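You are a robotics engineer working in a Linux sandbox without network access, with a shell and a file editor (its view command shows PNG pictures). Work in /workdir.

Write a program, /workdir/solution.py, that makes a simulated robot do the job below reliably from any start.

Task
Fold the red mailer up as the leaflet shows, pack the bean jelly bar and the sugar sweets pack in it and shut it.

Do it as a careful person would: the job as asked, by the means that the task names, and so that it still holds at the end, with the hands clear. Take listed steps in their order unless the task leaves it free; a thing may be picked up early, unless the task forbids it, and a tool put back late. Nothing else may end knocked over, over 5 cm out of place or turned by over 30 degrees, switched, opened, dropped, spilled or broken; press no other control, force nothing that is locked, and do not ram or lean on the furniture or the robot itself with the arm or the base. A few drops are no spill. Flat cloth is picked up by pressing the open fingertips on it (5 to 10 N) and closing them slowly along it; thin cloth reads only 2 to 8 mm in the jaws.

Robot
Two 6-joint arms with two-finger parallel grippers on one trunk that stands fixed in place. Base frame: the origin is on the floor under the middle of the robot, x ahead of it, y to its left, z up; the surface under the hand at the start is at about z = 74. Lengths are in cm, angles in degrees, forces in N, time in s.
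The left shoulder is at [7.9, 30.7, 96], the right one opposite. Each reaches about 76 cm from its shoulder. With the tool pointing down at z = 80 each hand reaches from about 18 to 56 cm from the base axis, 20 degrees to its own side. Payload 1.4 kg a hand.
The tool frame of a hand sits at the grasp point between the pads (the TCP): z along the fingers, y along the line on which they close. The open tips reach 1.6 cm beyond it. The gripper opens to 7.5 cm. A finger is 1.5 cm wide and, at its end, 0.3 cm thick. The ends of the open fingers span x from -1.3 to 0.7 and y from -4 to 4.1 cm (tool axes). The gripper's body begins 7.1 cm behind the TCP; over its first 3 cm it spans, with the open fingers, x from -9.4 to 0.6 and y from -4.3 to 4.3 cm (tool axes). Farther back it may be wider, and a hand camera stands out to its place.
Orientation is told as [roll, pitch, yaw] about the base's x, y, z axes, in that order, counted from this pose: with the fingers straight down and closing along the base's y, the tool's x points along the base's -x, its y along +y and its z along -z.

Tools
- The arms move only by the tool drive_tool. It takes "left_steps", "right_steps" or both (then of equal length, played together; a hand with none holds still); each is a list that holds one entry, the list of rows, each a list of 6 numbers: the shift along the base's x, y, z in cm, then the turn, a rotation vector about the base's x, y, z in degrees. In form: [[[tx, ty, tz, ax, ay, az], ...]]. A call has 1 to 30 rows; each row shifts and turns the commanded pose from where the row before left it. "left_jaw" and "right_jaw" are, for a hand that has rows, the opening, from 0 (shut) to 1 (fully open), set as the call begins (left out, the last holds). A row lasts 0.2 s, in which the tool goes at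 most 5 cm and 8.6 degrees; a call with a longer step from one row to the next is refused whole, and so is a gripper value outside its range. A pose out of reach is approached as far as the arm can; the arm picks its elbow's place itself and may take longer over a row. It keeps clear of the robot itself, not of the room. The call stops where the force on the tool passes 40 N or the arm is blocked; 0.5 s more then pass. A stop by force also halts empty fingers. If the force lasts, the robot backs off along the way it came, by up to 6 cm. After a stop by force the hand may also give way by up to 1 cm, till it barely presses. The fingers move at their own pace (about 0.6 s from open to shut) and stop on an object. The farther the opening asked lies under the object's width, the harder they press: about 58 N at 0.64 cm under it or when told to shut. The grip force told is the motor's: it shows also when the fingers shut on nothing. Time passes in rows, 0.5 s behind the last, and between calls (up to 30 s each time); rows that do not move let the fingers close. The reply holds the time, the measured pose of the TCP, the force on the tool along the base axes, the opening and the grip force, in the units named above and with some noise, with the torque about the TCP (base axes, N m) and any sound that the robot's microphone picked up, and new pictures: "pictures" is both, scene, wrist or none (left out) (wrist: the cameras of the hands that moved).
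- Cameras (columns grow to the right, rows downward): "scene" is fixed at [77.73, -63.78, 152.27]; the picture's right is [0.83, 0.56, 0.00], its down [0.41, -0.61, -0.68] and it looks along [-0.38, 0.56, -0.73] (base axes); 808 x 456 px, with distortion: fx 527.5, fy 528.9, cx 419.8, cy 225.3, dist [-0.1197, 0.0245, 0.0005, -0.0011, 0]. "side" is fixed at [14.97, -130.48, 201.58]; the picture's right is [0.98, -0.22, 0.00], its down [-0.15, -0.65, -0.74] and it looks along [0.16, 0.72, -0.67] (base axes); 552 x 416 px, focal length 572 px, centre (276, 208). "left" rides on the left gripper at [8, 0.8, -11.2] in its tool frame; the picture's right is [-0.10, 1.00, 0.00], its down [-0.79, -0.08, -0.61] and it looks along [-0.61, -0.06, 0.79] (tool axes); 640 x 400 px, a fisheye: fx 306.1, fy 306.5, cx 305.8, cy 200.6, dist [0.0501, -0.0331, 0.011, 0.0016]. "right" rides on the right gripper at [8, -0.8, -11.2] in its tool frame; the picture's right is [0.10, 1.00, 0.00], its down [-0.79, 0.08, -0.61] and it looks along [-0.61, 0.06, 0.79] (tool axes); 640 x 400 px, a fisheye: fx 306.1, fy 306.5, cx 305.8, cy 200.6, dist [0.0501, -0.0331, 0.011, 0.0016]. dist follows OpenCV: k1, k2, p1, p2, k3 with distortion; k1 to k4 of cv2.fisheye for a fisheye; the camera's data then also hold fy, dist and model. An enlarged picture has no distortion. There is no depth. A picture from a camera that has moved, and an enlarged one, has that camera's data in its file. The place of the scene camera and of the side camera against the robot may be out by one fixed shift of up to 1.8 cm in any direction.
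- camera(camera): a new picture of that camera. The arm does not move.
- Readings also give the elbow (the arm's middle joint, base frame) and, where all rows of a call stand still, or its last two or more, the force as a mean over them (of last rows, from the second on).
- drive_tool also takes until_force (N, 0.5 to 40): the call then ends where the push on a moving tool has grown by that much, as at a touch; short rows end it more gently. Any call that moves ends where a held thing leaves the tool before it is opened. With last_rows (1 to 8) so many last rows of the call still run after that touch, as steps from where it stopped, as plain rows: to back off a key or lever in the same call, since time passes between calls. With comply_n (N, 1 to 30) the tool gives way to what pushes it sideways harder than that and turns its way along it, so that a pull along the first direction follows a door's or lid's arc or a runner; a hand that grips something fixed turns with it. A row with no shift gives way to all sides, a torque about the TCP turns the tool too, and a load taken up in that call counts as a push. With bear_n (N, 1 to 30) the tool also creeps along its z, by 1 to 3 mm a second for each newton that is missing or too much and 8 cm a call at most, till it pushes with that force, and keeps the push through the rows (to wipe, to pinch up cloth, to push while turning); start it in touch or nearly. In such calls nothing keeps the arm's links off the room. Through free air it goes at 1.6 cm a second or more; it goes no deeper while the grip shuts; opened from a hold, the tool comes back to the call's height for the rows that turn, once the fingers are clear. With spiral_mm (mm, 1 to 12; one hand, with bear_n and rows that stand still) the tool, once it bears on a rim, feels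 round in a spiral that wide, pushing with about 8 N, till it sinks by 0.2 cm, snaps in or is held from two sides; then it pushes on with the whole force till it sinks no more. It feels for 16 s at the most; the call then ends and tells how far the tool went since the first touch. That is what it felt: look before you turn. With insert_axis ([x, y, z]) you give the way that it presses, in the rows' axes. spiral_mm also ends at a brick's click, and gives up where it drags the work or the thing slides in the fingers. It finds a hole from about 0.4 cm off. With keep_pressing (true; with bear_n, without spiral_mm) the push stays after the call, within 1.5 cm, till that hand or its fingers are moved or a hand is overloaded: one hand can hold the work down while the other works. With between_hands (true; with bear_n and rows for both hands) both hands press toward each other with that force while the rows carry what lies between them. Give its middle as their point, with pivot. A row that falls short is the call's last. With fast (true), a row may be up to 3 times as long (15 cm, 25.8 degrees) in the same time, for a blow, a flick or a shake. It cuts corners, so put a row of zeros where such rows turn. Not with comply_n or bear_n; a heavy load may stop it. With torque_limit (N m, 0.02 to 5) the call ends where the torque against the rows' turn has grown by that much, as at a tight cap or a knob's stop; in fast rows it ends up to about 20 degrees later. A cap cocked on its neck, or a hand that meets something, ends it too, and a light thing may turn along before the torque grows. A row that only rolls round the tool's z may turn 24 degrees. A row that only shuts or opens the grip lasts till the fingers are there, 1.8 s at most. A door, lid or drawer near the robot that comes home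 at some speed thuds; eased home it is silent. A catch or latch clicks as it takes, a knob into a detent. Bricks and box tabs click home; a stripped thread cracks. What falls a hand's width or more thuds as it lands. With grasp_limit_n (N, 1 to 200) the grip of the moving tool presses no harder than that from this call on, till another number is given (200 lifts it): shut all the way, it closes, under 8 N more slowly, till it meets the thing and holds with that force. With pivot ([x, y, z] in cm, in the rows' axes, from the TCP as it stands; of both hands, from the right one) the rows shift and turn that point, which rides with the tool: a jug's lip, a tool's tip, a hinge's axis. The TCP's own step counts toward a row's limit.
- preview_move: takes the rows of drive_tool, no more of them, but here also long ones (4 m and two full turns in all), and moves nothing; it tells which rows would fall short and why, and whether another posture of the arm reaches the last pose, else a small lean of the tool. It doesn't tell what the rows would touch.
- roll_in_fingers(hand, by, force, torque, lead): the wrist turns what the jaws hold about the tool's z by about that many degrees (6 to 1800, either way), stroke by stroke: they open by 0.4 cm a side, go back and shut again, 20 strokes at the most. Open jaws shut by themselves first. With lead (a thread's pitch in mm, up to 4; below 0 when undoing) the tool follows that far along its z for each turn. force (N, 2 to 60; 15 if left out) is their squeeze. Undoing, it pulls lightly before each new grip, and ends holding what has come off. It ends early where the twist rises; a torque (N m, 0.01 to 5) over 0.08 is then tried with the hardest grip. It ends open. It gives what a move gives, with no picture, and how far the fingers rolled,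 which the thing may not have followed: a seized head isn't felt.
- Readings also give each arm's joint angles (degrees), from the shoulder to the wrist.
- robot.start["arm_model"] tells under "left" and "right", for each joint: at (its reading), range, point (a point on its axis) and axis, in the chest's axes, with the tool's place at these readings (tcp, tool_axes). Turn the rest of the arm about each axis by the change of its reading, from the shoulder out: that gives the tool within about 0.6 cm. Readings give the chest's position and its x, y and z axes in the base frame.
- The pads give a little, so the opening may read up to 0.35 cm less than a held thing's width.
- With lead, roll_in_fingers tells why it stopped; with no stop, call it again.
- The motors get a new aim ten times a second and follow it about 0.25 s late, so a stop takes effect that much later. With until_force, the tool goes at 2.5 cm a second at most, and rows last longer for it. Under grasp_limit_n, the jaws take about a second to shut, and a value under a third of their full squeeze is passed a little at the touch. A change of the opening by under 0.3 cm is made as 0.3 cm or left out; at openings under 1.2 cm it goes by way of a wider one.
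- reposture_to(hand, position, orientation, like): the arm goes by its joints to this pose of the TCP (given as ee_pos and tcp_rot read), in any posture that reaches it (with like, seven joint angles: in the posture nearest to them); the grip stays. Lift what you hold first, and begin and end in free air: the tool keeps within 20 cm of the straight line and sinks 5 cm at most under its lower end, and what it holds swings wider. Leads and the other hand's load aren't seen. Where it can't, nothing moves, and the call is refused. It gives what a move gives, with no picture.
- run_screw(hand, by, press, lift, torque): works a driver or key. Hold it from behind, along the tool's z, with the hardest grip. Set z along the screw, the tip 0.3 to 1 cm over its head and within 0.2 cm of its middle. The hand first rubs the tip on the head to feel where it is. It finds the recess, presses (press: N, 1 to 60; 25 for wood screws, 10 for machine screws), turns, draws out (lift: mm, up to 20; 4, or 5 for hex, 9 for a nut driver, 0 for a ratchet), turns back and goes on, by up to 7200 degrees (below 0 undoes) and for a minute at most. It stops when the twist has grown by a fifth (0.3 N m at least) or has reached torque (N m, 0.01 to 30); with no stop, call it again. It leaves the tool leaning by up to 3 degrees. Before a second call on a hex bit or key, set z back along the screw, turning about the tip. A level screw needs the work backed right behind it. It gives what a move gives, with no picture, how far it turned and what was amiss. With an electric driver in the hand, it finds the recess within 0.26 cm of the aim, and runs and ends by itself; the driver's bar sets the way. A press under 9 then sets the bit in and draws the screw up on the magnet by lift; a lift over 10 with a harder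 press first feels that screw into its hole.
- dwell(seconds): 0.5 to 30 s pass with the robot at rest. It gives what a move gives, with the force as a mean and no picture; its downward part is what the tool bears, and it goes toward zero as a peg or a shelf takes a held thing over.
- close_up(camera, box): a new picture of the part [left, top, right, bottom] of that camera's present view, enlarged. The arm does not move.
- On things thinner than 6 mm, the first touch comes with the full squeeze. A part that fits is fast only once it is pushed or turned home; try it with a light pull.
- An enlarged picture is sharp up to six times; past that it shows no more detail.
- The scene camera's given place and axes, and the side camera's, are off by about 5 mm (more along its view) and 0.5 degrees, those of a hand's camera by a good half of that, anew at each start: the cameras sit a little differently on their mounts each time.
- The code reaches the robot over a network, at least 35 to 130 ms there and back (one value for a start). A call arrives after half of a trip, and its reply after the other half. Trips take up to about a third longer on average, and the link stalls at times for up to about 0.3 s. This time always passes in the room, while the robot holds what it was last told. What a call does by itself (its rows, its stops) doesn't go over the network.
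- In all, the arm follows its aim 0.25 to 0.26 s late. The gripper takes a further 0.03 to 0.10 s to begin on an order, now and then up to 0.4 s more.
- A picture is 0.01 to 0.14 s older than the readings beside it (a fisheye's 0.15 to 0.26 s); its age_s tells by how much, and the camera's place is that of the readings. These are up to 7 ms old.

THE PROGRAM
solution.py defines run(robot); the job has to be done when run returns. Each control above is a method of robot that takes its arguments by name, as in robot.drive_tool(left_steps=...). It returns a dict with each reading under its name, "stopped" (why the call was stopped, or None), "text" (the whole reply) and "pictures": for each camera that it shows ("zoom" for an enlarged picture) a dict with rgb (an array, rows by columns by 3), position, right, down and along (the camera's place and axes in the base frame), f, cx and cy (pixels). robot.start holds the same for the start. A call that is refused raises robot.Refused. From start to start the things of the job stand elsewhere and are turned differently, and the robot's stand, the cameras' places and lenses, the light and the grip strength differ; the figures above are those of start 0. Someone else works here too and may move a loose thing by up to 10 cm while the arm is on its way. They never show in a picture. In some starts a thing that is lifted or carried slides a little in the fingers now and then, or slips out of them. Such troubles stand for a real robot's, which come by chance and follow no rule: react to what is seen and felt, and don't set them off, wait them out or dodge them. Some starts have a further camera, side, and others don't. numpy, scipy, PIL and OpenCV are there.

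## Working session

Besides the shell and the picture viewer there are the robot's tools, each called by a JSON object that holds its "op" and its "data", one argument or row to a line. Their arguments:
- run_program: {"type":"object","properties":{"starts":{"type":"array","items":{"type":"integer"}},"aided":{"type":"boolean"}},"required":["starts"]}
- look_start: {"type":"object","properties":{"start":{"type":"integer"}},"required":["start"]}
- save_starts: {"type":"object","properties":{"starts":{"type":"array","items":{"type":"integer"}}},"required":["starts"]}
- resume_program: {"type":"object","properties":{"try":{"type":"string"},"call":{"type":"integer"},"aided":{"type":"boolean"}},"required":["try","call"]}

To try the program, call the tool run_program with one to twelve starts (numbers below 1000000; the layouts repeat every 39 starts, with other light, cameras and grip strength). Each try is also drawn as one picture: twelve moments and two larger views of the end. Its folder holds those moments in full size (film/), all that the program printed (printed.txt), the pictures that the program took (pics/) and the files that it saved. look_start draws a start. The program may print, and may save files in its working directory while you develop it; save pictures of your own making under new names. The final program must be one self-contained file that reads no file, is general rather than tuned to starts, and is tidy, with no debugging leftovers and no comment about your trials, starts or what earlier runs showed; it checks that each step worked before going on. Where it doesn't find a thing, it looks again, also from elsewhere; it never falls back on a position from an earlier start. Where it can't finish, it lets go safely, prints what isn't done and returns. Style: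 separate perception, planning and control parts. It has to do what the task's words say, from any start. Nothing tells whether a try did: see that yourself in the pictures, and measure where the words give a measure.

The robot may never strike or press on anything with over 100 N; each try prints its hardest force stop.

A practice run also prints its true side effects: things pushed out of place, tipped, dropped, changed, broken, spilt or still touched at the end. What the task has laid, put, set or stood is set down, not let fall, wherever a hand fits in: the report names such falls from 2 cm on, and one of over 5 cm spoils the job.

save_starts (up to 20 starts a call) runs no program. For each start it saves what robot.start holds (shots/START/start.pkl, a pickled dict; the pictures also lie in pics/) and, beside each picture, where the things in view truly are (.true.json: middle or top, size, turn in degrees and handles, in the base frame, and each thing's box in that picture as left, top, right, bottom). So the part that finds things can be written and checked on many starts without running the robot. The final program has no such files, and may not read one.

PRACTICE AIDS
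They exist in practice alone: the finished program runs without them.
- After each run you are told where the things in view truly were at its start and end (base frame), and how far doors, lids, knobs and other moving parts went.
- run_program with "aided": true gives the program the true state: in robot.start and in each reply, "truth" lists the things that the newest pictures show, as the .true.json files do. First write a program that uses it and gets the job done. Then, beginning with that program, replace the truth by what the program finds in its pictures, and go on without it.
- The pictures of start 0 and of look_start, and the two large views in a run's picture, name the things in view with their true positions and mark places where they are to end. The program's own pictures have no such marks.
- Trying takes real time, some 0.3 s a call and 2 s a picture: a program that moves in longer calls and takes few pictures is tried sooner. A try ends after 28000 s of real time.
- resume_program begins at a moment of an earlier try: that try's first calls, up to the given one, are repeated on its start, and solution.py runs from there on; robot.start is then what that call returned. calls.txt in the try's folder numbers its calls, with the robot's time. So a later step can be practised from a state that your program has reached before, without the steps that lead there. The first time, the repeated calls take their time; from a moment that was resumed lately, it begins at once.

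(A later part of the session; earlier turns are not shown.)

```bash
cd /workdir/dev; cat i_job.py
```

```text
# ----------------------------------------------------------------------------
# The job: each step is tried until the pictures show that it has worked
# ----------------------------------------------------------------------------
RAISED = 38.0
UPRIGHT = {"back": 88.0, "lid": 4.0, "tuck": 0.0}
SPRUNG = {"outerR": 52.0, "rimR": 45.0, "innerR": 68.0}


class Crew:
    """What the steps share: coming to the work, holding it, leaving it and trying again."""

    def __init__(self, robot):
        self.estimate = Estimate()
        self.hands = Hands(robot, self.estimate)
        self.eyes = Eyes(robot, self.hands, self.estimate)
        self.holder, self.holding, self.way_out = None, None, None

    @property
    def pose(self):
        return self.estimate.pose

    def angle(self, name, side="right"):
        return self.estimate.angles[named(side, name)]

    def expect(self, side, doubt, **angles):
        self.estimate.expect(doubt, **{named(side, name): angle for name, angle in angles.items()})

    def persist(self, what, act, done, tries=3):
        """Act, with the number of the try, until done."""
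        for count in range(tries):
            if done():
                return
            try:
                act(count)
            except Mishap:
                self.back_off()
                self.estimate.loosen(np.r_[1.5, 1.5, 5.0, [12.0 * (name not in self.eyes.locked) for name in NAMES]])
                self.eyes.look(*SIDES)
        if not done():
            raise GiveUp(what)

    def travel(self, side, goal, gap=None):
        boxes = [(item.outline(pose).min(0), item.outline(pose).max(0) + item.size[2] * EZ)
                 for item, pose in self.eyes.places.items()]
        self.hands.travel(side, goal, gap, boxes)

    def is_parked(self, side):
        return np.linalg.norm(self.hands.miss(side, parked(side))) < 3.0

    def park(self, *sides):
        for side in sides:
            if not self.is_parked(side):
                self.travel(side, parked(side))

    def come_to(self, side, gap, plan):
        """Go to the first goal of a plan, look, and follow the plan as it then stands."""
        for _ in range(3):
            self.travel(side, plan()[0], gap)
            self.eyes.look(side)
            if np.linalg.norm(self.hands.miss(side, plan()[0])) < 2.0:
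                break
        self.hands.move({side: plan()}, 1.3, hold=1)
        self.hands.settle(side)
        if np.linalg.norm(self.hands.miss(side, plan()[-1])) > 1.3:
            raise Mishap("the hand is held up on its way in")

    def leave(self, side, gap=None, shift=None):
        """Let go, draw the hand back (or shift it in the mailer's frame) and park it."""
        here = Goal(self.hands.aim(side))
        self.hands.move({side: here})
        if gap:
            self.hands.open(side, gap)
        clear = here.raised(0.0 if gap else 0.7)
        away = clear.drawn_back(6.0) if shift is None else clear.shifted(Stage(self.pose, side).axes @ shift)
        ways = [away, clear.drawn_back(3.0).raised(3.0), clear.shifted((2.0, 0.0, 4.0))]
        self.hands.move({side: [clear, max(ways, key=lambda way: min(slack_of(self.estimate, side, [way]), 0.0))]}, 2.0)
        self.park(side)

    def release(self):
        if self.holder:
            side, self.holder, self.holding = self.holder, None, None
            self.leave(side, **self.way_out)

    def free_hands(self):
        self.park(*(side for side in SIDES if side != self.holder))
        self.release()

    def back_off(self):
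        """Get both hands clear, from wherever they were stopped."""
        for side in sorted(SIDES, key=lambda side: side == self.holder):
            for _ in range(3):
                if not self.is_parked(side):
                    with suppress(Mishap):
                        gap = self.hands.gap(side)
                        self.hands.ease(side)
                        self.leave(side, min(OPENING, gap + 2.0) if gap > 0.1 else None)
        self.holder = self.holding = None

    def begin_hold(self, side, how, **way_out):
        """Whether a hand has yet to take up a hold; if so, both hands are freed for it."""
        if self.holding == (side, how):
            return False
        self.free_hands()
        self.holder, self.holding, self.way_out = side, (side, how), way_out
        return True

    def press(self, side, place, force=22.0, **way_out):
        if self.begin_hold(side, place, **way_out):
            self.come_to(side, 0.0, lambda: place(self.pose, side).raised(0.7).from_behind(5.0))
            goal = place(self.pose, side)
            self.hands.move({side: [goal, goal.giving(-force * EZ)]}, 0.8, hold=1)

    def grip_card(self, side, plan):
        self.come_to(side, 5.5, lambda: plan().from_behind(5.0))
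        self.hands.grip(side, 58)
        if not 0.08 < self.hands.gap(side) < 0.6:
            raise Mishap("the card is not in the fingers")

    def fold(self, side, push, short, top, stand_off, stride, seconds=0):
        """Push a flap round to an angle and let it spring back."""
        def goal(angle, load=0.0):
            return push.goal(self.pose, side, self.estimate.angles, angle, load)

        self.come_to(side, 0.0, lambda: goal(self.angle(push.hinge, side) - short).from_behind(stand_off))
        rest = self.angle(push.hinge, side)
        route = [goal(a, 0.02 + 0.8 * strain(a, rest)) for a in np.linspace(rest, top, 2 + int((top - rest) / stride))]
        self.hands.push(side, route + route[-1:], 3.0)
        self.hands.dwell(seconds)
        end = max(set_after(top) + 6.0 * (seconds > 0), rest + 8.0)
        self.hands.move({side: [goal(a, 0.6 * strain(a, end)) for a in np.linspace(top, end - 20.0, 7)[1:]]}, 1.5, hold=1)
        self.hands.move({side: Goal(self.hands.aim(side)).drawn_back(6.0)}, 2.0, hold=1)
        self.expect(side, 8.0, **{push.hinge: end})
        self.eyes.look(side, **{named(side, push.hinge): rest})


class Job(Crew):
    # -- getting ready
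    def survey(self):
        try:
            self.eyes.search(((16.0, 28.0), 180.0))
        except Mishap:
            self.park(*SIDES)
            self.eyes.search(((20.0, 36.0), 180.0))
        self.tune_arms(slice(0, 6))

    def tune_arms(self, views):
        self.park(*SIDES)
        for side in SIDES:
            for goal in tuning_views(side)[views]:
                self.hands.move({side: goal}, 4.0, by_joints=True, hold=2)
                self.eyes.tune(side)
            self.park(side)

    def locate(self, item):
        """Find an item near where it was, else anywhere, else from other places, else half hidden in the tray."""
        known = self.eyes.places.get(item)
        if known is not None and self.eyes.find(item, (nearer_hand(known), *self.eyes.fixed), known[:2, 3], 12.0) is not None:
            return
        if self.eyes.find(item, (*self.eyes.fixed, *SIDES)) is not None:
            return
        for views in zip(*(lookouts(side) for side in SIDES)):
            for side, goal in zip(SIDES, views):
                self.travel(side, goal, OPENING)
                found = self.eyes.find(item, (side, *self.eyes.fixed))
                self.park(side)
                if found is not None:
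                    return
        self.travel("left", lookouts("left")[-1], OPENING)
        found = self.eyes.find(item, ("left", *self.eyes.fixed), self.pose[:2, 3], 4.0, like_enough=0.52)
        self.park("left")
        if found is None:
            raise GiveUp("find the " + item.name)

    def handy(self, item):
        pose = self.eyes.places[item]
        return best_grip(self.estimate, nearer_hand(pose), pose, 0.5) is not None

    def take(self, item, most):
        """Grip an item, leaning by no more than so much, and lift it a little; returns the hand and its lean."""
        side, places = nearer_hand(self.eyes.places[item]), self.eyes.places
        for _ in range(6):
            seen = places[item]
            grip = best_grip(self.estimate, side, seen, most)
            if grip is None:
                route = rake_route(self.estimate, side, item, seen)
                self.travel(side, route[0], OPENING)
            else:
                self.travel(side, item_grip(grip[0], side, grip[1]).drawn_back(5.0), OPENING)
            self.locate(item)
            shift, turn = pose_error(places[item], seen)
            if shift > 1.5 or turn > 10.0:
                continue
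            if grip is None:
                self.hands.move({side: rake_route(self.estimate, side, item, places[item])}, 1.5, hold=1)
                self.locate(item)
                continue
            goal = item_grip(places[item] @ inverse(seen) @ grip[0], side, grip[1])
            self.hands.move({side: goal.from_behind(3.5)}, 1.5, hold=1)
            if self.hands.miss(side, goal)[2] < -0.6:
                raise Mishap("a finger stands on the " + item.name)
            self.hands.settle(side)
            self.hands.grip(side, 5, rows=6)
            self.hands.move({side: goal.raised(1.5)})
            self.check_held(side, item)
            return side, grip[1]
        raise Mishap("the " + item.name + " is not reached")

    def check_held(self, side, item):
        if abs(self.hands.gap(side) - item.size[1]) > 0.5:
            raise Mishap("the " + item.name + " is not in the fingers")

    def set_down(self, side, item, goal, gap):
        self.hands.settle(side)
        self.check_held(side, item)
        self.hands.move({side: goal.giving(-EZ)}, 0.5, hold=1)
        self.hands.open(side, gap)

    def set_aside(self, item):
        try:
            side, lean = self.take(item, 0.8)
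            spot = spot_aside(item, side, self.pose)
            goal = item_grip(spot, side, lean)
            self.hands.carry(side, goal.raised(1.5))
            self.set_down(side, item, goal, OPENING)
            self.eyes.places[item] = spot
            self.hands.move({side: goal.drawn_back(6.0)}, 2.0, hold=1)
        except Mishap:
            self.back_off()
        self.locate(item)
        self.park(*SIDES)

    def clear_table(self):
        for item in (BAR, PACK):
            self.locate(item)
        for item in (BAR, PACK):
            self.persist("set the " + item.name + " aside", lambda _: self.set_aside(item),
                         lambda: self.handy(item) and not in_the_way(item, self.eyes.places[item], self.pose), 4)

    def drag(self, _):
        """One stroke with the fingertips of both hands on the flat blank."""
        def plan():
            stroke = drag_stroke(self.pose)
            return stroke, {side: drag_route(self.estimate, side, *stroke) for side in SIDES}

        for _ in range(3):
            routes = plan()[1]
            self.hands.move({side: routes[side][0].raised(8.0) for side in SIDES}, 4.0, dict.fromkeys(SIDES, 0.0),
                            by_joints=True, hold=1)
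            self.eyes.look(*SIDES)
            (centres, turns), routes = plan()
            if all(np.linalg.norm(self.hands.miss(side, routes[side][0].raised(8.0))) < 3.0 for side in SIDES):
                break
        self.hands.move({side: [routes[side][0].raised(z) for z in (6.0, 0.7)] for side in SIDES}, 2.0, hold=1)
        self.hands.settle(*SIDES)
        self.hands.move(routes, 1.2, hold=2)
        ends = {side: Goal(self.hands.pose(side)) for side in SIDES}
        self.hands.move({side: [end.giving(-5.0 * EZ), end, end.raised(8.0)] for side, end in ends.items()}, 2.0, hold=1)
        turn = turns[-1] - turns[0]
        turned = turn_about(centres[0], EZ * (turn - np.clip(0.5 * turn, -5.0, 5.0)))
        self.estimate.expect_at(frame(None, centres[-1] - centres[0]) @ turned @ self.pose, 1.5, 6.0)
        self.eyes.look(*SIDES)

    def line_up(self):
        if not lined_up(self.pose):
            self.free_hands()
            self.persist("turn the blank", self.drag, lambda: lined_up(self.pose), 16)
            self.tune_arms(slice(1, 5))

    # -- front and back walls
    def front_edge_height(self):
        return apply(self.estimate.frames()["front"], (0.0, -LID_Y, 0.0))[2] - TABLE

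    def raise_floor(self, count):
        """With the back wall held down, take the floor up by the front edge and bend it far over."""
        side, hands = "right", self.hands
        if self.front_edge_height() < 2.5:
            self.line_up()
        self.press("left", hold_on_back_wall, shift=(5.0, 5.0, 2.6))
        self.eyes.locked.discard("floor")
        if self.front_edge_height() < 1.1 + 0.3 * count:
            squeeze = min(6.8 + 0.7 * count, 8.5)
            self.come_to(side, OPENING,
                         lambda: [floor_flap(self.pose, side).catch(squeeze, 8.0)[0].raised(z) for z in (9.0, 0.7)])
            flap = floor_flap(self.pose, side)
            hands.move({side: flap.catch(squeeze, 8.0)}, 0.5, hold=1)
            hands.move({side: flap.lift(squeeze, 8.0, 33.0)}, 0.8, hold=1)
            hands.move({side: [flap.goal(24.0, 8.0, inward=4.0), flap.goal(16.0, 8.0, short=2.5)]}, hold=1)
            self.expect(side, 3.0, floor=4.0)
            self.expect(side, 7.0, front=6.0)
        self.come_to(side, OPENING, lambda: floor_flap(self.pose, side, self.angle("front")).wedge()[:2])
        if self.front_edge_height() < 1.1:
            return
        flap = floor_flap(self.pose, side, self.angle("front") + 8.0)
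        hands.move({side: flap.wedge()[2:]}, 0.8, hold=1)
        self.expect(side, 25.0, floor=60.0)
        hands.move({side: [flap.leaned_on(a, min(1.0, a / 20.0)) for a in np.linspace(10.0, 120.0, 12)]}, 1.2, hold=2)
        self.expect(side, 25.0, floor=120.0)
        self.release()
        hands.move({side: [flap.leaned_on(a) for a in (126.0, 132.0)]}, 1.2, hold=4)
        hands.dwell(60)
        hands.move({side: [flap.leaned_on(a, strain(a, 90.0)) for a in np.arange(125.0, 70.0, -10.0)]}, 1.5, hold=1)
        self.expect(side, 8.0, floor=78.0)
        self.leave(side, shift=(0.0, -2.0, 5.0))
        self.eyes.look(*SIDES, floor=20.0)

    def raise_front(self, _):
        """Bring the floor down again by the front wall, which raises the back one, and bend the front wall far in."""
        side, hands = "right", self.hands
        self.grip_card(side, lambda: front_grip(self.pose, side, *within_reach(self.angle("floor"), self.angle("front"))))
        route, start = [], self.pose
        if self.angle("floor") > 20.0:
            route, start = lowering_route(self.pose, side, self.angle("floor"), self.angle("front")), LOWERING_POSE
        hands.move({side: route + sliding_route(start, BENDING_POSE, side, 90.0, 1.0)}, 1.3, hold=1)
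        self.estimate.expect_at(BENDING_POSE, 1.5, 4.0)
        self.expect(side, 0.1, floor=0.0)
        self.expect(side, 8.0, front=87.0, back=75.0, lid=2.0)
        self.eyes.locked.add("floor")
        hands.move({side: [front_grip(BENDING_POSE, side, -1.0, a, 1.0) for a in (105.0, 120.0, 135.0, 150.0)]},
                   1.2, hold=3)
        hands.dwell(90)
        hands.move({side: [front_grip(BENDING_POSE, side, 0.0, a, strain(a, 88.0)) for a in (130.0, 110.0, 95.0)]}, 1.5)
< truncated lines 324-399 >
...G, lambda: [under_side(self.pose, side, x, z) for x, z in ((26.0, 2.0), (25.3, 0.7))])
        if self.edge_height(side) < 0.95:
            return
        pose = self.pose
        hands.move({side: [under_side(pose, side, 23.5, 0.7), under_side(pose, side, 19.2, 0.7, (-2.0, 0.0, 0.0))]},
                   0.8, hold=1)
        rim = self.angle("rimR", side)
        up = [raise_side(pose, side, a, rim, 1.0) for a in (10.0, 25.0, 40.0, 55.0, 70.0, 82.0, 92.0, 92.0)]
        hands.move({side: up[:4]}, 0.8)
        hands.push(side, up[4:], 3.0)
        hands.dwell(20)
        down = [raise_side(pose, side, a, rim, load) for a, load in ((75.0, 0.6), (55.0, 0.2), (35.0, 0.0))]
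        hands.move({side: down + [down[-1].drawn_back(9.0)]}, 1.5, hold=1)
        self.expect(side, 7.0, outerR=46.0, rimR=rim + 2.0)
        self.eyes.look(side, **{named(side, "outerR"): 0.0})

    def hold_walls_upright(self, side):
        """Stand the front wall up; then keep the back wall up by its lid, and bear down through both."""
        if self.holding != (side, hold_on_lid):
            self.hold_floor(side)
            self.straighten(OTHER[side], "front")
            if self.angle("back") < 73.0:
                self.straighten(OTHER[side], "back")
        if self.begin_hold(side, hold_on_lid, gap=3.5):
            self.grip_card(side, lambda: hold_on_lid(self.pose, side, self.estimate.angles))
        goal = hold_on_lid(self.pose, side, self.estimate.angles, **UPRIGHT)
        self.hands.steer(side, [goal.giving(-down * EZ) for down in (2.0, 12.0, 12.0, 12.0)], 3.0)
        self.expect(side, 2.0, **UPRIGHT)

    def hold_side_wall(self, side):
        if self.begin_hold(side, straddle, gap=3.0, shift=(0.0, -3.5, 7.0)):
            self.come_to(side, 3.0, lambda: [*straddle(self.pose, side, 8.0).from_behind(3.0),
                                             straddle(self.pose, side, 2.5)])
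            self.hands.grip(side, 58)
            self.hands.move({side: straddle(self.pose, side, 2.5, down=20.0)}, 0.6, hold=1)

    def side_folds(self, side):
        return [self.angle(name, side) for name in ("outerR", "rimR", "innerR")]

    def roll_side(self, side):
        """Stand a raised side up and bend its inner wall over the ears."""
        def routes():
            if self.angle("outerR", side) < RAISED - 3.0:
                raise Mishap("the side has sunk")
            return rolling_routes(self.pose, side, *self.side_folds(side))

        self.come_to(side, OPENING, lambda: routes()[0][0].from_behind(4.0))
        up, over = routes()
        self.expect(side, 15.0, outerR=52.0, rimR=45.0, innerR=20.0)
        self.hands.move({side: up[1:]}, 0.8, hold=1)
        for goal, gap in over:
            self.hands.move({side: goal}, 0.8 if gap == OPENING else 0.55, {side: gap}, hold=1)

    def double_side(self, side):
        """Come down astride the side, which turns its inner wall in, and squeeze the two walls together."""
        hands = self.hands
        for z, down in ((4.4, 5.0), (3.2, 4.0), (1.5, 2.0), (0.55, 0.0)):
            goal = straddle(self.pose, side, z, 3.4, down)
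            hands.move({side: goal}, 0.6, {side: 3.4}, hold=1)
            if hands.miss(side, goal)[2] < -1.5:
                raise Mishap("the inner wall does not go over")
        self.expect(side, 12.0, **SPRUNG)
        hands.move({side: straddle(self.pose, side, 0.55, 2.0)}, 0.3, {side: 0.0}, hold=2, grasp_limit_n=35)
        hands.move({side: straddle(self.pose, side, 0.55)}, 0.5, hold=1)
        if not 0.55 < hands.gap(side) < 1.5:
            raise Mishap("the wall is not doubled")

    def seat_tabs(self, side, clicked):
        """Draw the inner wall down with the pads till its tabs click, then press on the wall's top."""
        hands, pose = self.hands, self.pose
        for squeeze in (16, 12, 20):
            if not clicked():
                hands.open(side, 1.8)
                hands.move({side: straddle(pose, side, 3.5)}, hold=1)
                hands.grip(side, squeeze)
                hands.move({side: straddle(pose, side, 2.5, down=27.0)}, 0.6, hold=2)
                hands.ease(side)
        hands.open(side, 2.2)
        hands.move({side: [straddle(pose, side, 3.0), straddle(pose, side, 7.8)]}, 1.5)
        if not clicked():
            self.expect(side, 6.0, outerR=88.0, rimR=68.0, innerR=95.0)
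            self.eyes.look(side, **{named(side, name): angle for name, angle in SPRUNG.items()})
        if clicked() or self.angle("outerR", side) > 84.0:
            hands.move({side: straddle(pose, side, 7.5, 1.5)}, jaws={side: 0.0}, hold=4)
            hands.settle(side)
            hands.move({side: straddle(pose, side, 6.55, 1.5, 19.0 if clicked() else 26.0)}, 0.6, hold=2)
            hands.move({side: straddle(pose, side, 6.55, 1.5)})
        hands.move({side: straddle(pose, side, 8.0).from_behind(6.0)[::-1]}, 1.5, hold=1)

    def fold_side(self, side, first, clicked):
        self.persist(f"raise the {side} side", lambda count: self.lift_side(side, count),
                     lambda: self.angle("outerR", side) > RAISED, 4)
        if first:
            self.hold_walls_upright(OTHER[side])
        else:
            self.hold_side_wall(OTHER[side])
        if self.angle("outerR", side) > 78.0:
            self.come_to(side, 3.4, lambda: straddle(self.pose, side, 8.0, 3.4).from_behind(3.0))
        else:
            self.roll_side(side)
        self.double_side(side)
        self.seat_tabs(side, clicked)

    def lock_side(self, side, first):
        def clicked():
            return self.hands.clicks > clicks

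        clicks = self.hands.clicks
        self.persist(f"lock the {side} side", lambda _: self.fold_side(side, first, clicked), clicked, 4)
        self.expect(side, 0.3, outerR=89.6, rimR=87.0, innerR=93.0, front_earR=89.6, back_earR=89.6)
        self.expect(side, 2.0 if first else 0.5, front=89.0, back=89.0)
        self.eyes.locked |= {named(side, name + "R") for name in ("outer", "rim", "inner", "front_ear", "back_ear")}

    def fold_sides(self):
        self.lock_side("right", True)
        self.lock_side("left", False)
        self.eyes.locked |= {"front", "back"}
        self.free_hands()
        self.eyes.look(*SIDES)

    # -- packing
    def packed(self, item):
        corners = apply(inverse(self.pose), item.outline(self.eyes.places[item]))
        return bool(np.all(np.abs(corners[:, :2]) < (HALF_WIDTH, HALF_DEPTH + 0.8)))

    def lay_in(self, item):
        self.recentre()
        self.locate(item)
        if self.packed(item):
            return
        if not self.handy(item):
            self.set_aside(item)
        side, lean = self.take(item, 0.5)
        self.hands.carry(side, packing_route(self.pose, side, item, lean)[0])
        self.eyes.look(side)
        self.check_held(side, item)
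        route, bed = packing_route(self.pose, side, item, lean), bed_in_tray(self.pose, item)
        self.hands.move({side: route[:4]}, 2.0, hold=1)
        self.hands.move({side: route[4]}, 1.2, hold=1)
        self.estimate.filled = True
        self.set_down(side, item, item_grip(bed, side, lean), item.size[1] + 0.7)
        self.hands.move({side: [route[3], route[2]]}, 1.2, hold=1)
        self.eyes.places[item] = flat_pose(*bed[:2, 3], TABLE, heading(bed[:3, 0]))
        self.eyes.find(item, (side,), bed[:2, 3], 3.0)
        self.park(side)
        self.eyes.look(side)

    def pack(self):
        for item in (BAR, PACK):
            self.persist("lay the " + item.name + " in", lambda _: self.lay_in(item), lambda: self.packed(item), 4)

    # -- wings and tuck flap
    def hold_tuck(self, side, down):
        if self.begin_hold(side, tuck_grip, gap=3.5):
            self.grip_card(side, lambda: tuck_grip(self.pose, side, self.estimate.angles))
            goal = tuck_grip(self.pose, side, self.estimate.angles).giving(-down * EZ, point=GRASP)
            self.hands.move({side: goal}, 0.6, hold=1)

    def fold_wing(self, side, count):
        self.recentre()
        self.hold_tuck(OTHER[side], 16.0 if side == "right" else 12.0)
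        self.fold(side, WING_PUSH, 15.0, 165.0, 3.5, 13.0, 30 * count)

    def bend_tuck(self, _):
        """Turn the mailer by its tuck flap to where both hands reach it well, and bend the flap."""
        side, hands = "right", self.hands
        self.park("left")
        self.hold_tuck(side, 12.0)
        angles, lid = self.estimate.angles, self.angle("lid")

        def goal(share, tuck):
            load = strain(tuck, 0.0)
            return tuck_grip(blend(self.pose, SHUTTING_POSE, share), side, angles, load,
                             tuck=max(tuck, angles["tuck"]), lid=lid + (14.0 - lid) * load)

        hands.move({side: [goal(s, 12.0 * s) for s in (0.0, 0.25, 0.5, 0.75, 1.0)]}, 1.2, hold=1)
        self.estimate.expect_at(SHUTTING_POSE, 1.2, 3.0)
        hands.move({side: [goal(1.0, a) for a in np.linspace(20.0, 66.0, 6)]}, 1.2, hold=3)
        hands.move({side: [tuck_grip(SHUTTING_POSE, side, angles, strain(a, 35.0), lid=11.0, tuck=a)
                           for a in (55.0, 45.0, 35.0)]}, 1.2, hold=1)
        self.expect(side, 7.0, lid=10.0, tuck=30.0)
        self.release()
        self.eyes.look(*SIDES)

    def bend_lid_flaps(self):
        for side in ("right", "left"):
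            self.persist(f"bend the {side} wing", lambda count: self.fold_wing(side, count),
                         lambda: self.angle("wingR", side) > 80.0)
        self.persist("bend the tuck flap", self.bend_tuck, lambda: self.angle("tuck") > 19.0)

    # -- shutting
    def lower_lid(self, _):
        """Draw the lid down once, so that its wings enter and it stays half shut."""
        side, hands = "right", self.hands

        def goal(lid, more, load):
            return on_tuck_face(self.pose, side, self.estimate.angles, lid, self.angle("tuck") + more, load)

        self.free_hands()
        self.come_to(side, 0.0, lambda: goal(self.angle("lid"), -14.0, 0.0).from_behind(4.0))
        start = self.angle("lid")
        for lid, more, load in ((start + 3.0, 8.0, 0.3), (25.0, 18.0, 0.9), (45.0, 18.0, 1.0), (62.0, 15.0, 1.0),
                                (80.0, 12.0, 1.0)):
            hands.move({side: goal(max(lid, start), more, load)}, hold=2)
        back = [goal(65.0, 8.0, 0.6), goal(50.0, 2.0, 0.1), goal(40.0, -14.0, 0.0)]
        hands.move({side: back + [back[-1].drawn_back(5.0)]}, 1.2)
        self.expect(side, 9.0, lid=42.0)
        self.expect(side, 5.0, tuck=self.angle("tuck"), wingL=92.0, wingR=92.0)
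        self.park(side)
        self.eyes.look(*SIDES)

    def back_up(self, side):
        if self.begin_hold(side, hold_behind, shift=(5.0, 4.0, 6.0)):
            def plan():
                goal, behind = hold_behind(self.pose, side).raised(0.7), self.pose[:3, 1]
                return [goal.shifted(1.5 * behind).drawn_back(7.0), goal.shifted(0.6 * behind)]

            self.come_to(side, 0.0, plan)
            goal = hold_behind(self.pose, side)
            self.hands.move({side: [goal.raised(0.4), goal.giving(-3.0 * EZ), goal.giving(-16.0 * EZ)]}, 0.7, hold=1)

    def crease_tuck(self, _):
        """Bend the tuck flap past square, with the other hand as a stop behind the mailer."""
        side = "right"

        def goal(lower, tuck, load):
            return on_tuck_edge(self.pose, side, self.estimate.angles, self.angle("lid") - lower, tuck, load)

        def near():
            start, out = goal(0.0, self.angle("tuck"), 0.0), -self.pose[:3, 1]
            return [start.shifted(2.0 * out + 3.0 * EZ), start.shifted(1.5 * out)]

        self.back_up("left")
        self.come_to(side, 0.0, near)
        rest = self.angle("tuck")
        self.hands.move({side: goal(0.0, rest, 0.0)}, 0.8)
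        self.hands.steer(side, [goal(lower, a, strain(a, rest)) for lower, a in (
            (2.0, 50.0), (4.0, 65.0), (5.0, 80.0), (5.0, 95.0), (4.0, 106.0), (4.0, 106.0))], 4.0)
        route = [goal(4.0, a, strain(a, 58.0)) for a in (90.0, 75.0, 58.0)]
        self.hands.move({side: route + [route[-1].shifted(EZ - 3.0 * self.pose[:3, 1])]}, 1.2, hold=1)
        self.expect(side, 7.0, lid=self.angle("lid"), tuck=58.0)
        self.eyes.look(side)

    def tuck_in(self, _):
        """Hold the tuck flap in while the lid comes down, so that it enters behind the front wall; press home."""
        side, hands = "right", self.hands

        def pinch(lid, tuck):
            return pinch_tuck(self.pose, side, self.estimate.angles, lid, tuck, strain(tuck, self.angle("tuck")))

        if self.angle("lid") < 66.0:
            self.back_up("left")
            self.come_to(side, PINCH, lambda: pinch(self.angle("lid"), self.angle("tuck") - 14.0).from_behind(3.0))
            lid, tuck = self.angle("lid"), self.angle("tuck")
            hands.steer(side, [pinch(max(a, lid), max(b, tuck)) for a, b in (
                (lid + 3.0, tuck + 3.0), (50.0, 75.0), (55.0, 92.0), (58.0, 107.0), (58.0, 107.0), (64.0, 107.0),
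                (70.0, 104.0))], 4.0)
            upper = apply(inverse(self.estimate.frames(lid=70.0)["lid"]) @ hands.pose(side), TIP - EY * PINCH / 2)
            y = float(np.clip(upper[1], TUCK_Y - 4.2, TUCK_Y - 2.5))
        else:
            y = TUCK_Y - 3.0
            self.come_to(side, PINCH, lambda: on_lid(self.pose, side, self.estimate.angles, self.angle("lid") - 5.0,
                                                     y, 0.0).from_behind(3.0))
        hands.steer(side, [on_lid(self.pose, side, self.estimate.angles, lid, y, down) for lid, down in (
            (74.0, 7.0), (79.0, 7.0), (84.0, 8.0), (90.0, 8.0), (91.0, 11.0))], 4.0)
        self.hands.move({side: hands.ease(side).drawn_back(8.0)})
        self.expect(side, 5.0, lid=90.0, tuck=89.0, wingL=90.0, wingR=90.0)
        self.free_hands()
        self.eyes.look(*SIDES, lid=52.0, tuck=62.0)

    def shut(self):
        self.persist("bring the lid down", self.lower_lid, lambda: self.angle("lid") > 32.0)
        self.persist("crease the tuck flap", self.crease_tuck, lambda: self.angle("tuck") > 47.0)
        self.persist("tuck the lid in", self.tuck_in, lambda: self.angle("lid") > 86.0, 4)


def run(robot):
    job = Job(robot)
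    steps = [("find the mailer", job.survey), ("make room for it", job.clear_table),
             ("fold the front and back walls up", job.fold_walls), ("fold the ears in", job.fold_ears),
             ("fold the side walls", job.fold_sides), ("pack the sweets", job.pack),
             ("bend the wings and the tuck flap", job.bend_lid_flaps), ("shut the lid", job.shut)]
    for number, (_, step) in enumerate(steps):
        try:
            step()
        except (GiveUp, Mishap, robot.Refused) as trouble:
            print(f"Stopped ({trouble}). Not done: " + ", ".join(what for what, _ in steps[number:]) + ".")
            job.back_off()
            return
    print("The mailer is folded, packed and shut.")
```

```bash
cd /workdir/dev; sed -n 322,402p i_job.py
```

```text
        hands.dwell(90)
        hands.move({side: [front_grip(BENDING_POSE, side, 0.0, a, strain(a, 88.0)) for a in (130.0, 110.0, 95.0)]}, 1.5)
        self.expect(side, 6.0, back=56.0)
        self.expect(side, 4.0, front_earL=-12.0, front_earR=-12.0)
        self.slide_home(side, BENDING_POSE, 88.0)

    def slide_home(self, side, start, front):
        route = sliding_route(start, TRAY_POSE, side, front, 0.15) + [front_grip(TRAY_POSE, side, 0.0, front)]
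        self.hands.move({side: route}, 1.5, hold=2)
        self.estimate.expect_at(TRAY_POSE, 1.0, 3.0)
        self.leave(side, 3.0)
        self.eyes.look(*SIDES)

    def recentre(self):
        """Take the mailer back to its place by its front wall, if it has wandered."""
        shift, turn = pose_error(self.pose, TRAY_POSE)
        if shift > 3.5 or turn > 8.0:
            self.free_hands()
            side = "left" if self.pose[1, 3] > 4.0 else "right"
            self.grip_card(side, lambda: front_grip(self.pose, side, 0.0, self.angle("front")))
            self.slide_home(side, self.pose, self.angle("front"))

    def fold_walls(self):
        self.persist("bend the back crease", self.raise_floor, lambda: self.angle("floor") > 62.0, 5)
        self.persist("bend the front crease", self.raise_front,
                     lambda: self.angle("floor") < 5.0 and self.angle("front") > 65.0 and self.angle("back") > 35.0)

    # -- ears
    def hold_floor(self, side):
        self.recentre()
        self.press(side, hold_on_floor)

    def straighten(self, side, wall):
        """Push a wall upright; it then springs back only as far as its crease's set lets it."""
        short, rest = {"front": (12.0, 88.0), "back": (5.0, 78.0)}[wall]

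        def goal(angle, load=0.0):
            return WALL_PUSH[wall].goal(self.pose, side, self.estimate.angles, angle, load)

        self.come_to(side, 0.0, lambda: goal(self.angle(wall) - short).from_behind(5.0))
        route = map(goal, np.linspace(self.angle(wall), 94.0, 4), (0.2, 0.6, 1.0, 1.3))
        self.hands.move({side: list(route)}, 1.0, hold=4)
        self.hands.move({side: [goal(rest - 2.0), *goal(rest - 12.0).from_behind(5.0)[::-1]]}, 1.5)
        self.expect(side, 3.0, **{wall: rest})

    def fold_ear(self, side, wall):
        self.hold_floor(OTHER[side])
        if wall == "back" and self.angle("back") < 73.0:
            self.straighten(side, "back")
        self.expect(side, 7.0, **{wall: self.angle(wall) - 5.0})
        self.fold(side, EAR_PUSH[wall], 22.0, 148.0, 6.0, 18.0, 15)

    def fold_ears(self):
        for side in SIDES:
            for wall in ("front", "back"):
                self.persist(f"fold the {side} {wall} ear in", lambda _: self.fold_ear(side, wall),
                             lambda: self.angle(wall + "_earR", side) > 60.0)

    # -- side walls
    def edge_height(self, side):
        return apply(own_frames(side, self.estimate.angles)["innerR"], (INNER_END, 0.0, 0.0))[2]

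    def lift_side(self, side, count):
        """Curl the side flap's edge up, get a finger under it and bend its outer wall up."""
        hands = self.hands
        self.hold_floor(OTHER[side])
        if self.edge_height(side) < 0.95:
            squeeze = 7.0 + 0.7 * count
            self.come_to(side, side_flap(self.pose, side).gap,
                         lambda: [side_flap(self.pose, side).catch(squeeze, 13.0)[0].raised(z) for z in (9.0, 0.7)])
            flap = side_flap(self.pose, side)
            catch, curl = flap.catch(squeeze, 13.0), curling_route(self.pose, side)
            for route, step in ((catch[:1], 0.5), (catch[1:], 0.5), (flap.lift(squeeze, 13.0, 22.0), 0.6),
                                (curl[:2], 0.6), (curl[2:], 1.0)):
                hands.move({side: route}, step, hold=1)
            self.expect(side, 7.0, rimR=13.0)
            hands.move({side: under_side(self.pose, side, 26.0, 2.0)}, 1.5, {side: OPENING})
        self.come_to(side, OPENING, lambda: [under_side(self.pose, side, x, z) for x, z in ((26.0, 2.0), (25.3, 0.7))])
        if self.edge_height(side) < 0.95:
            return
        pose = self.pose
```

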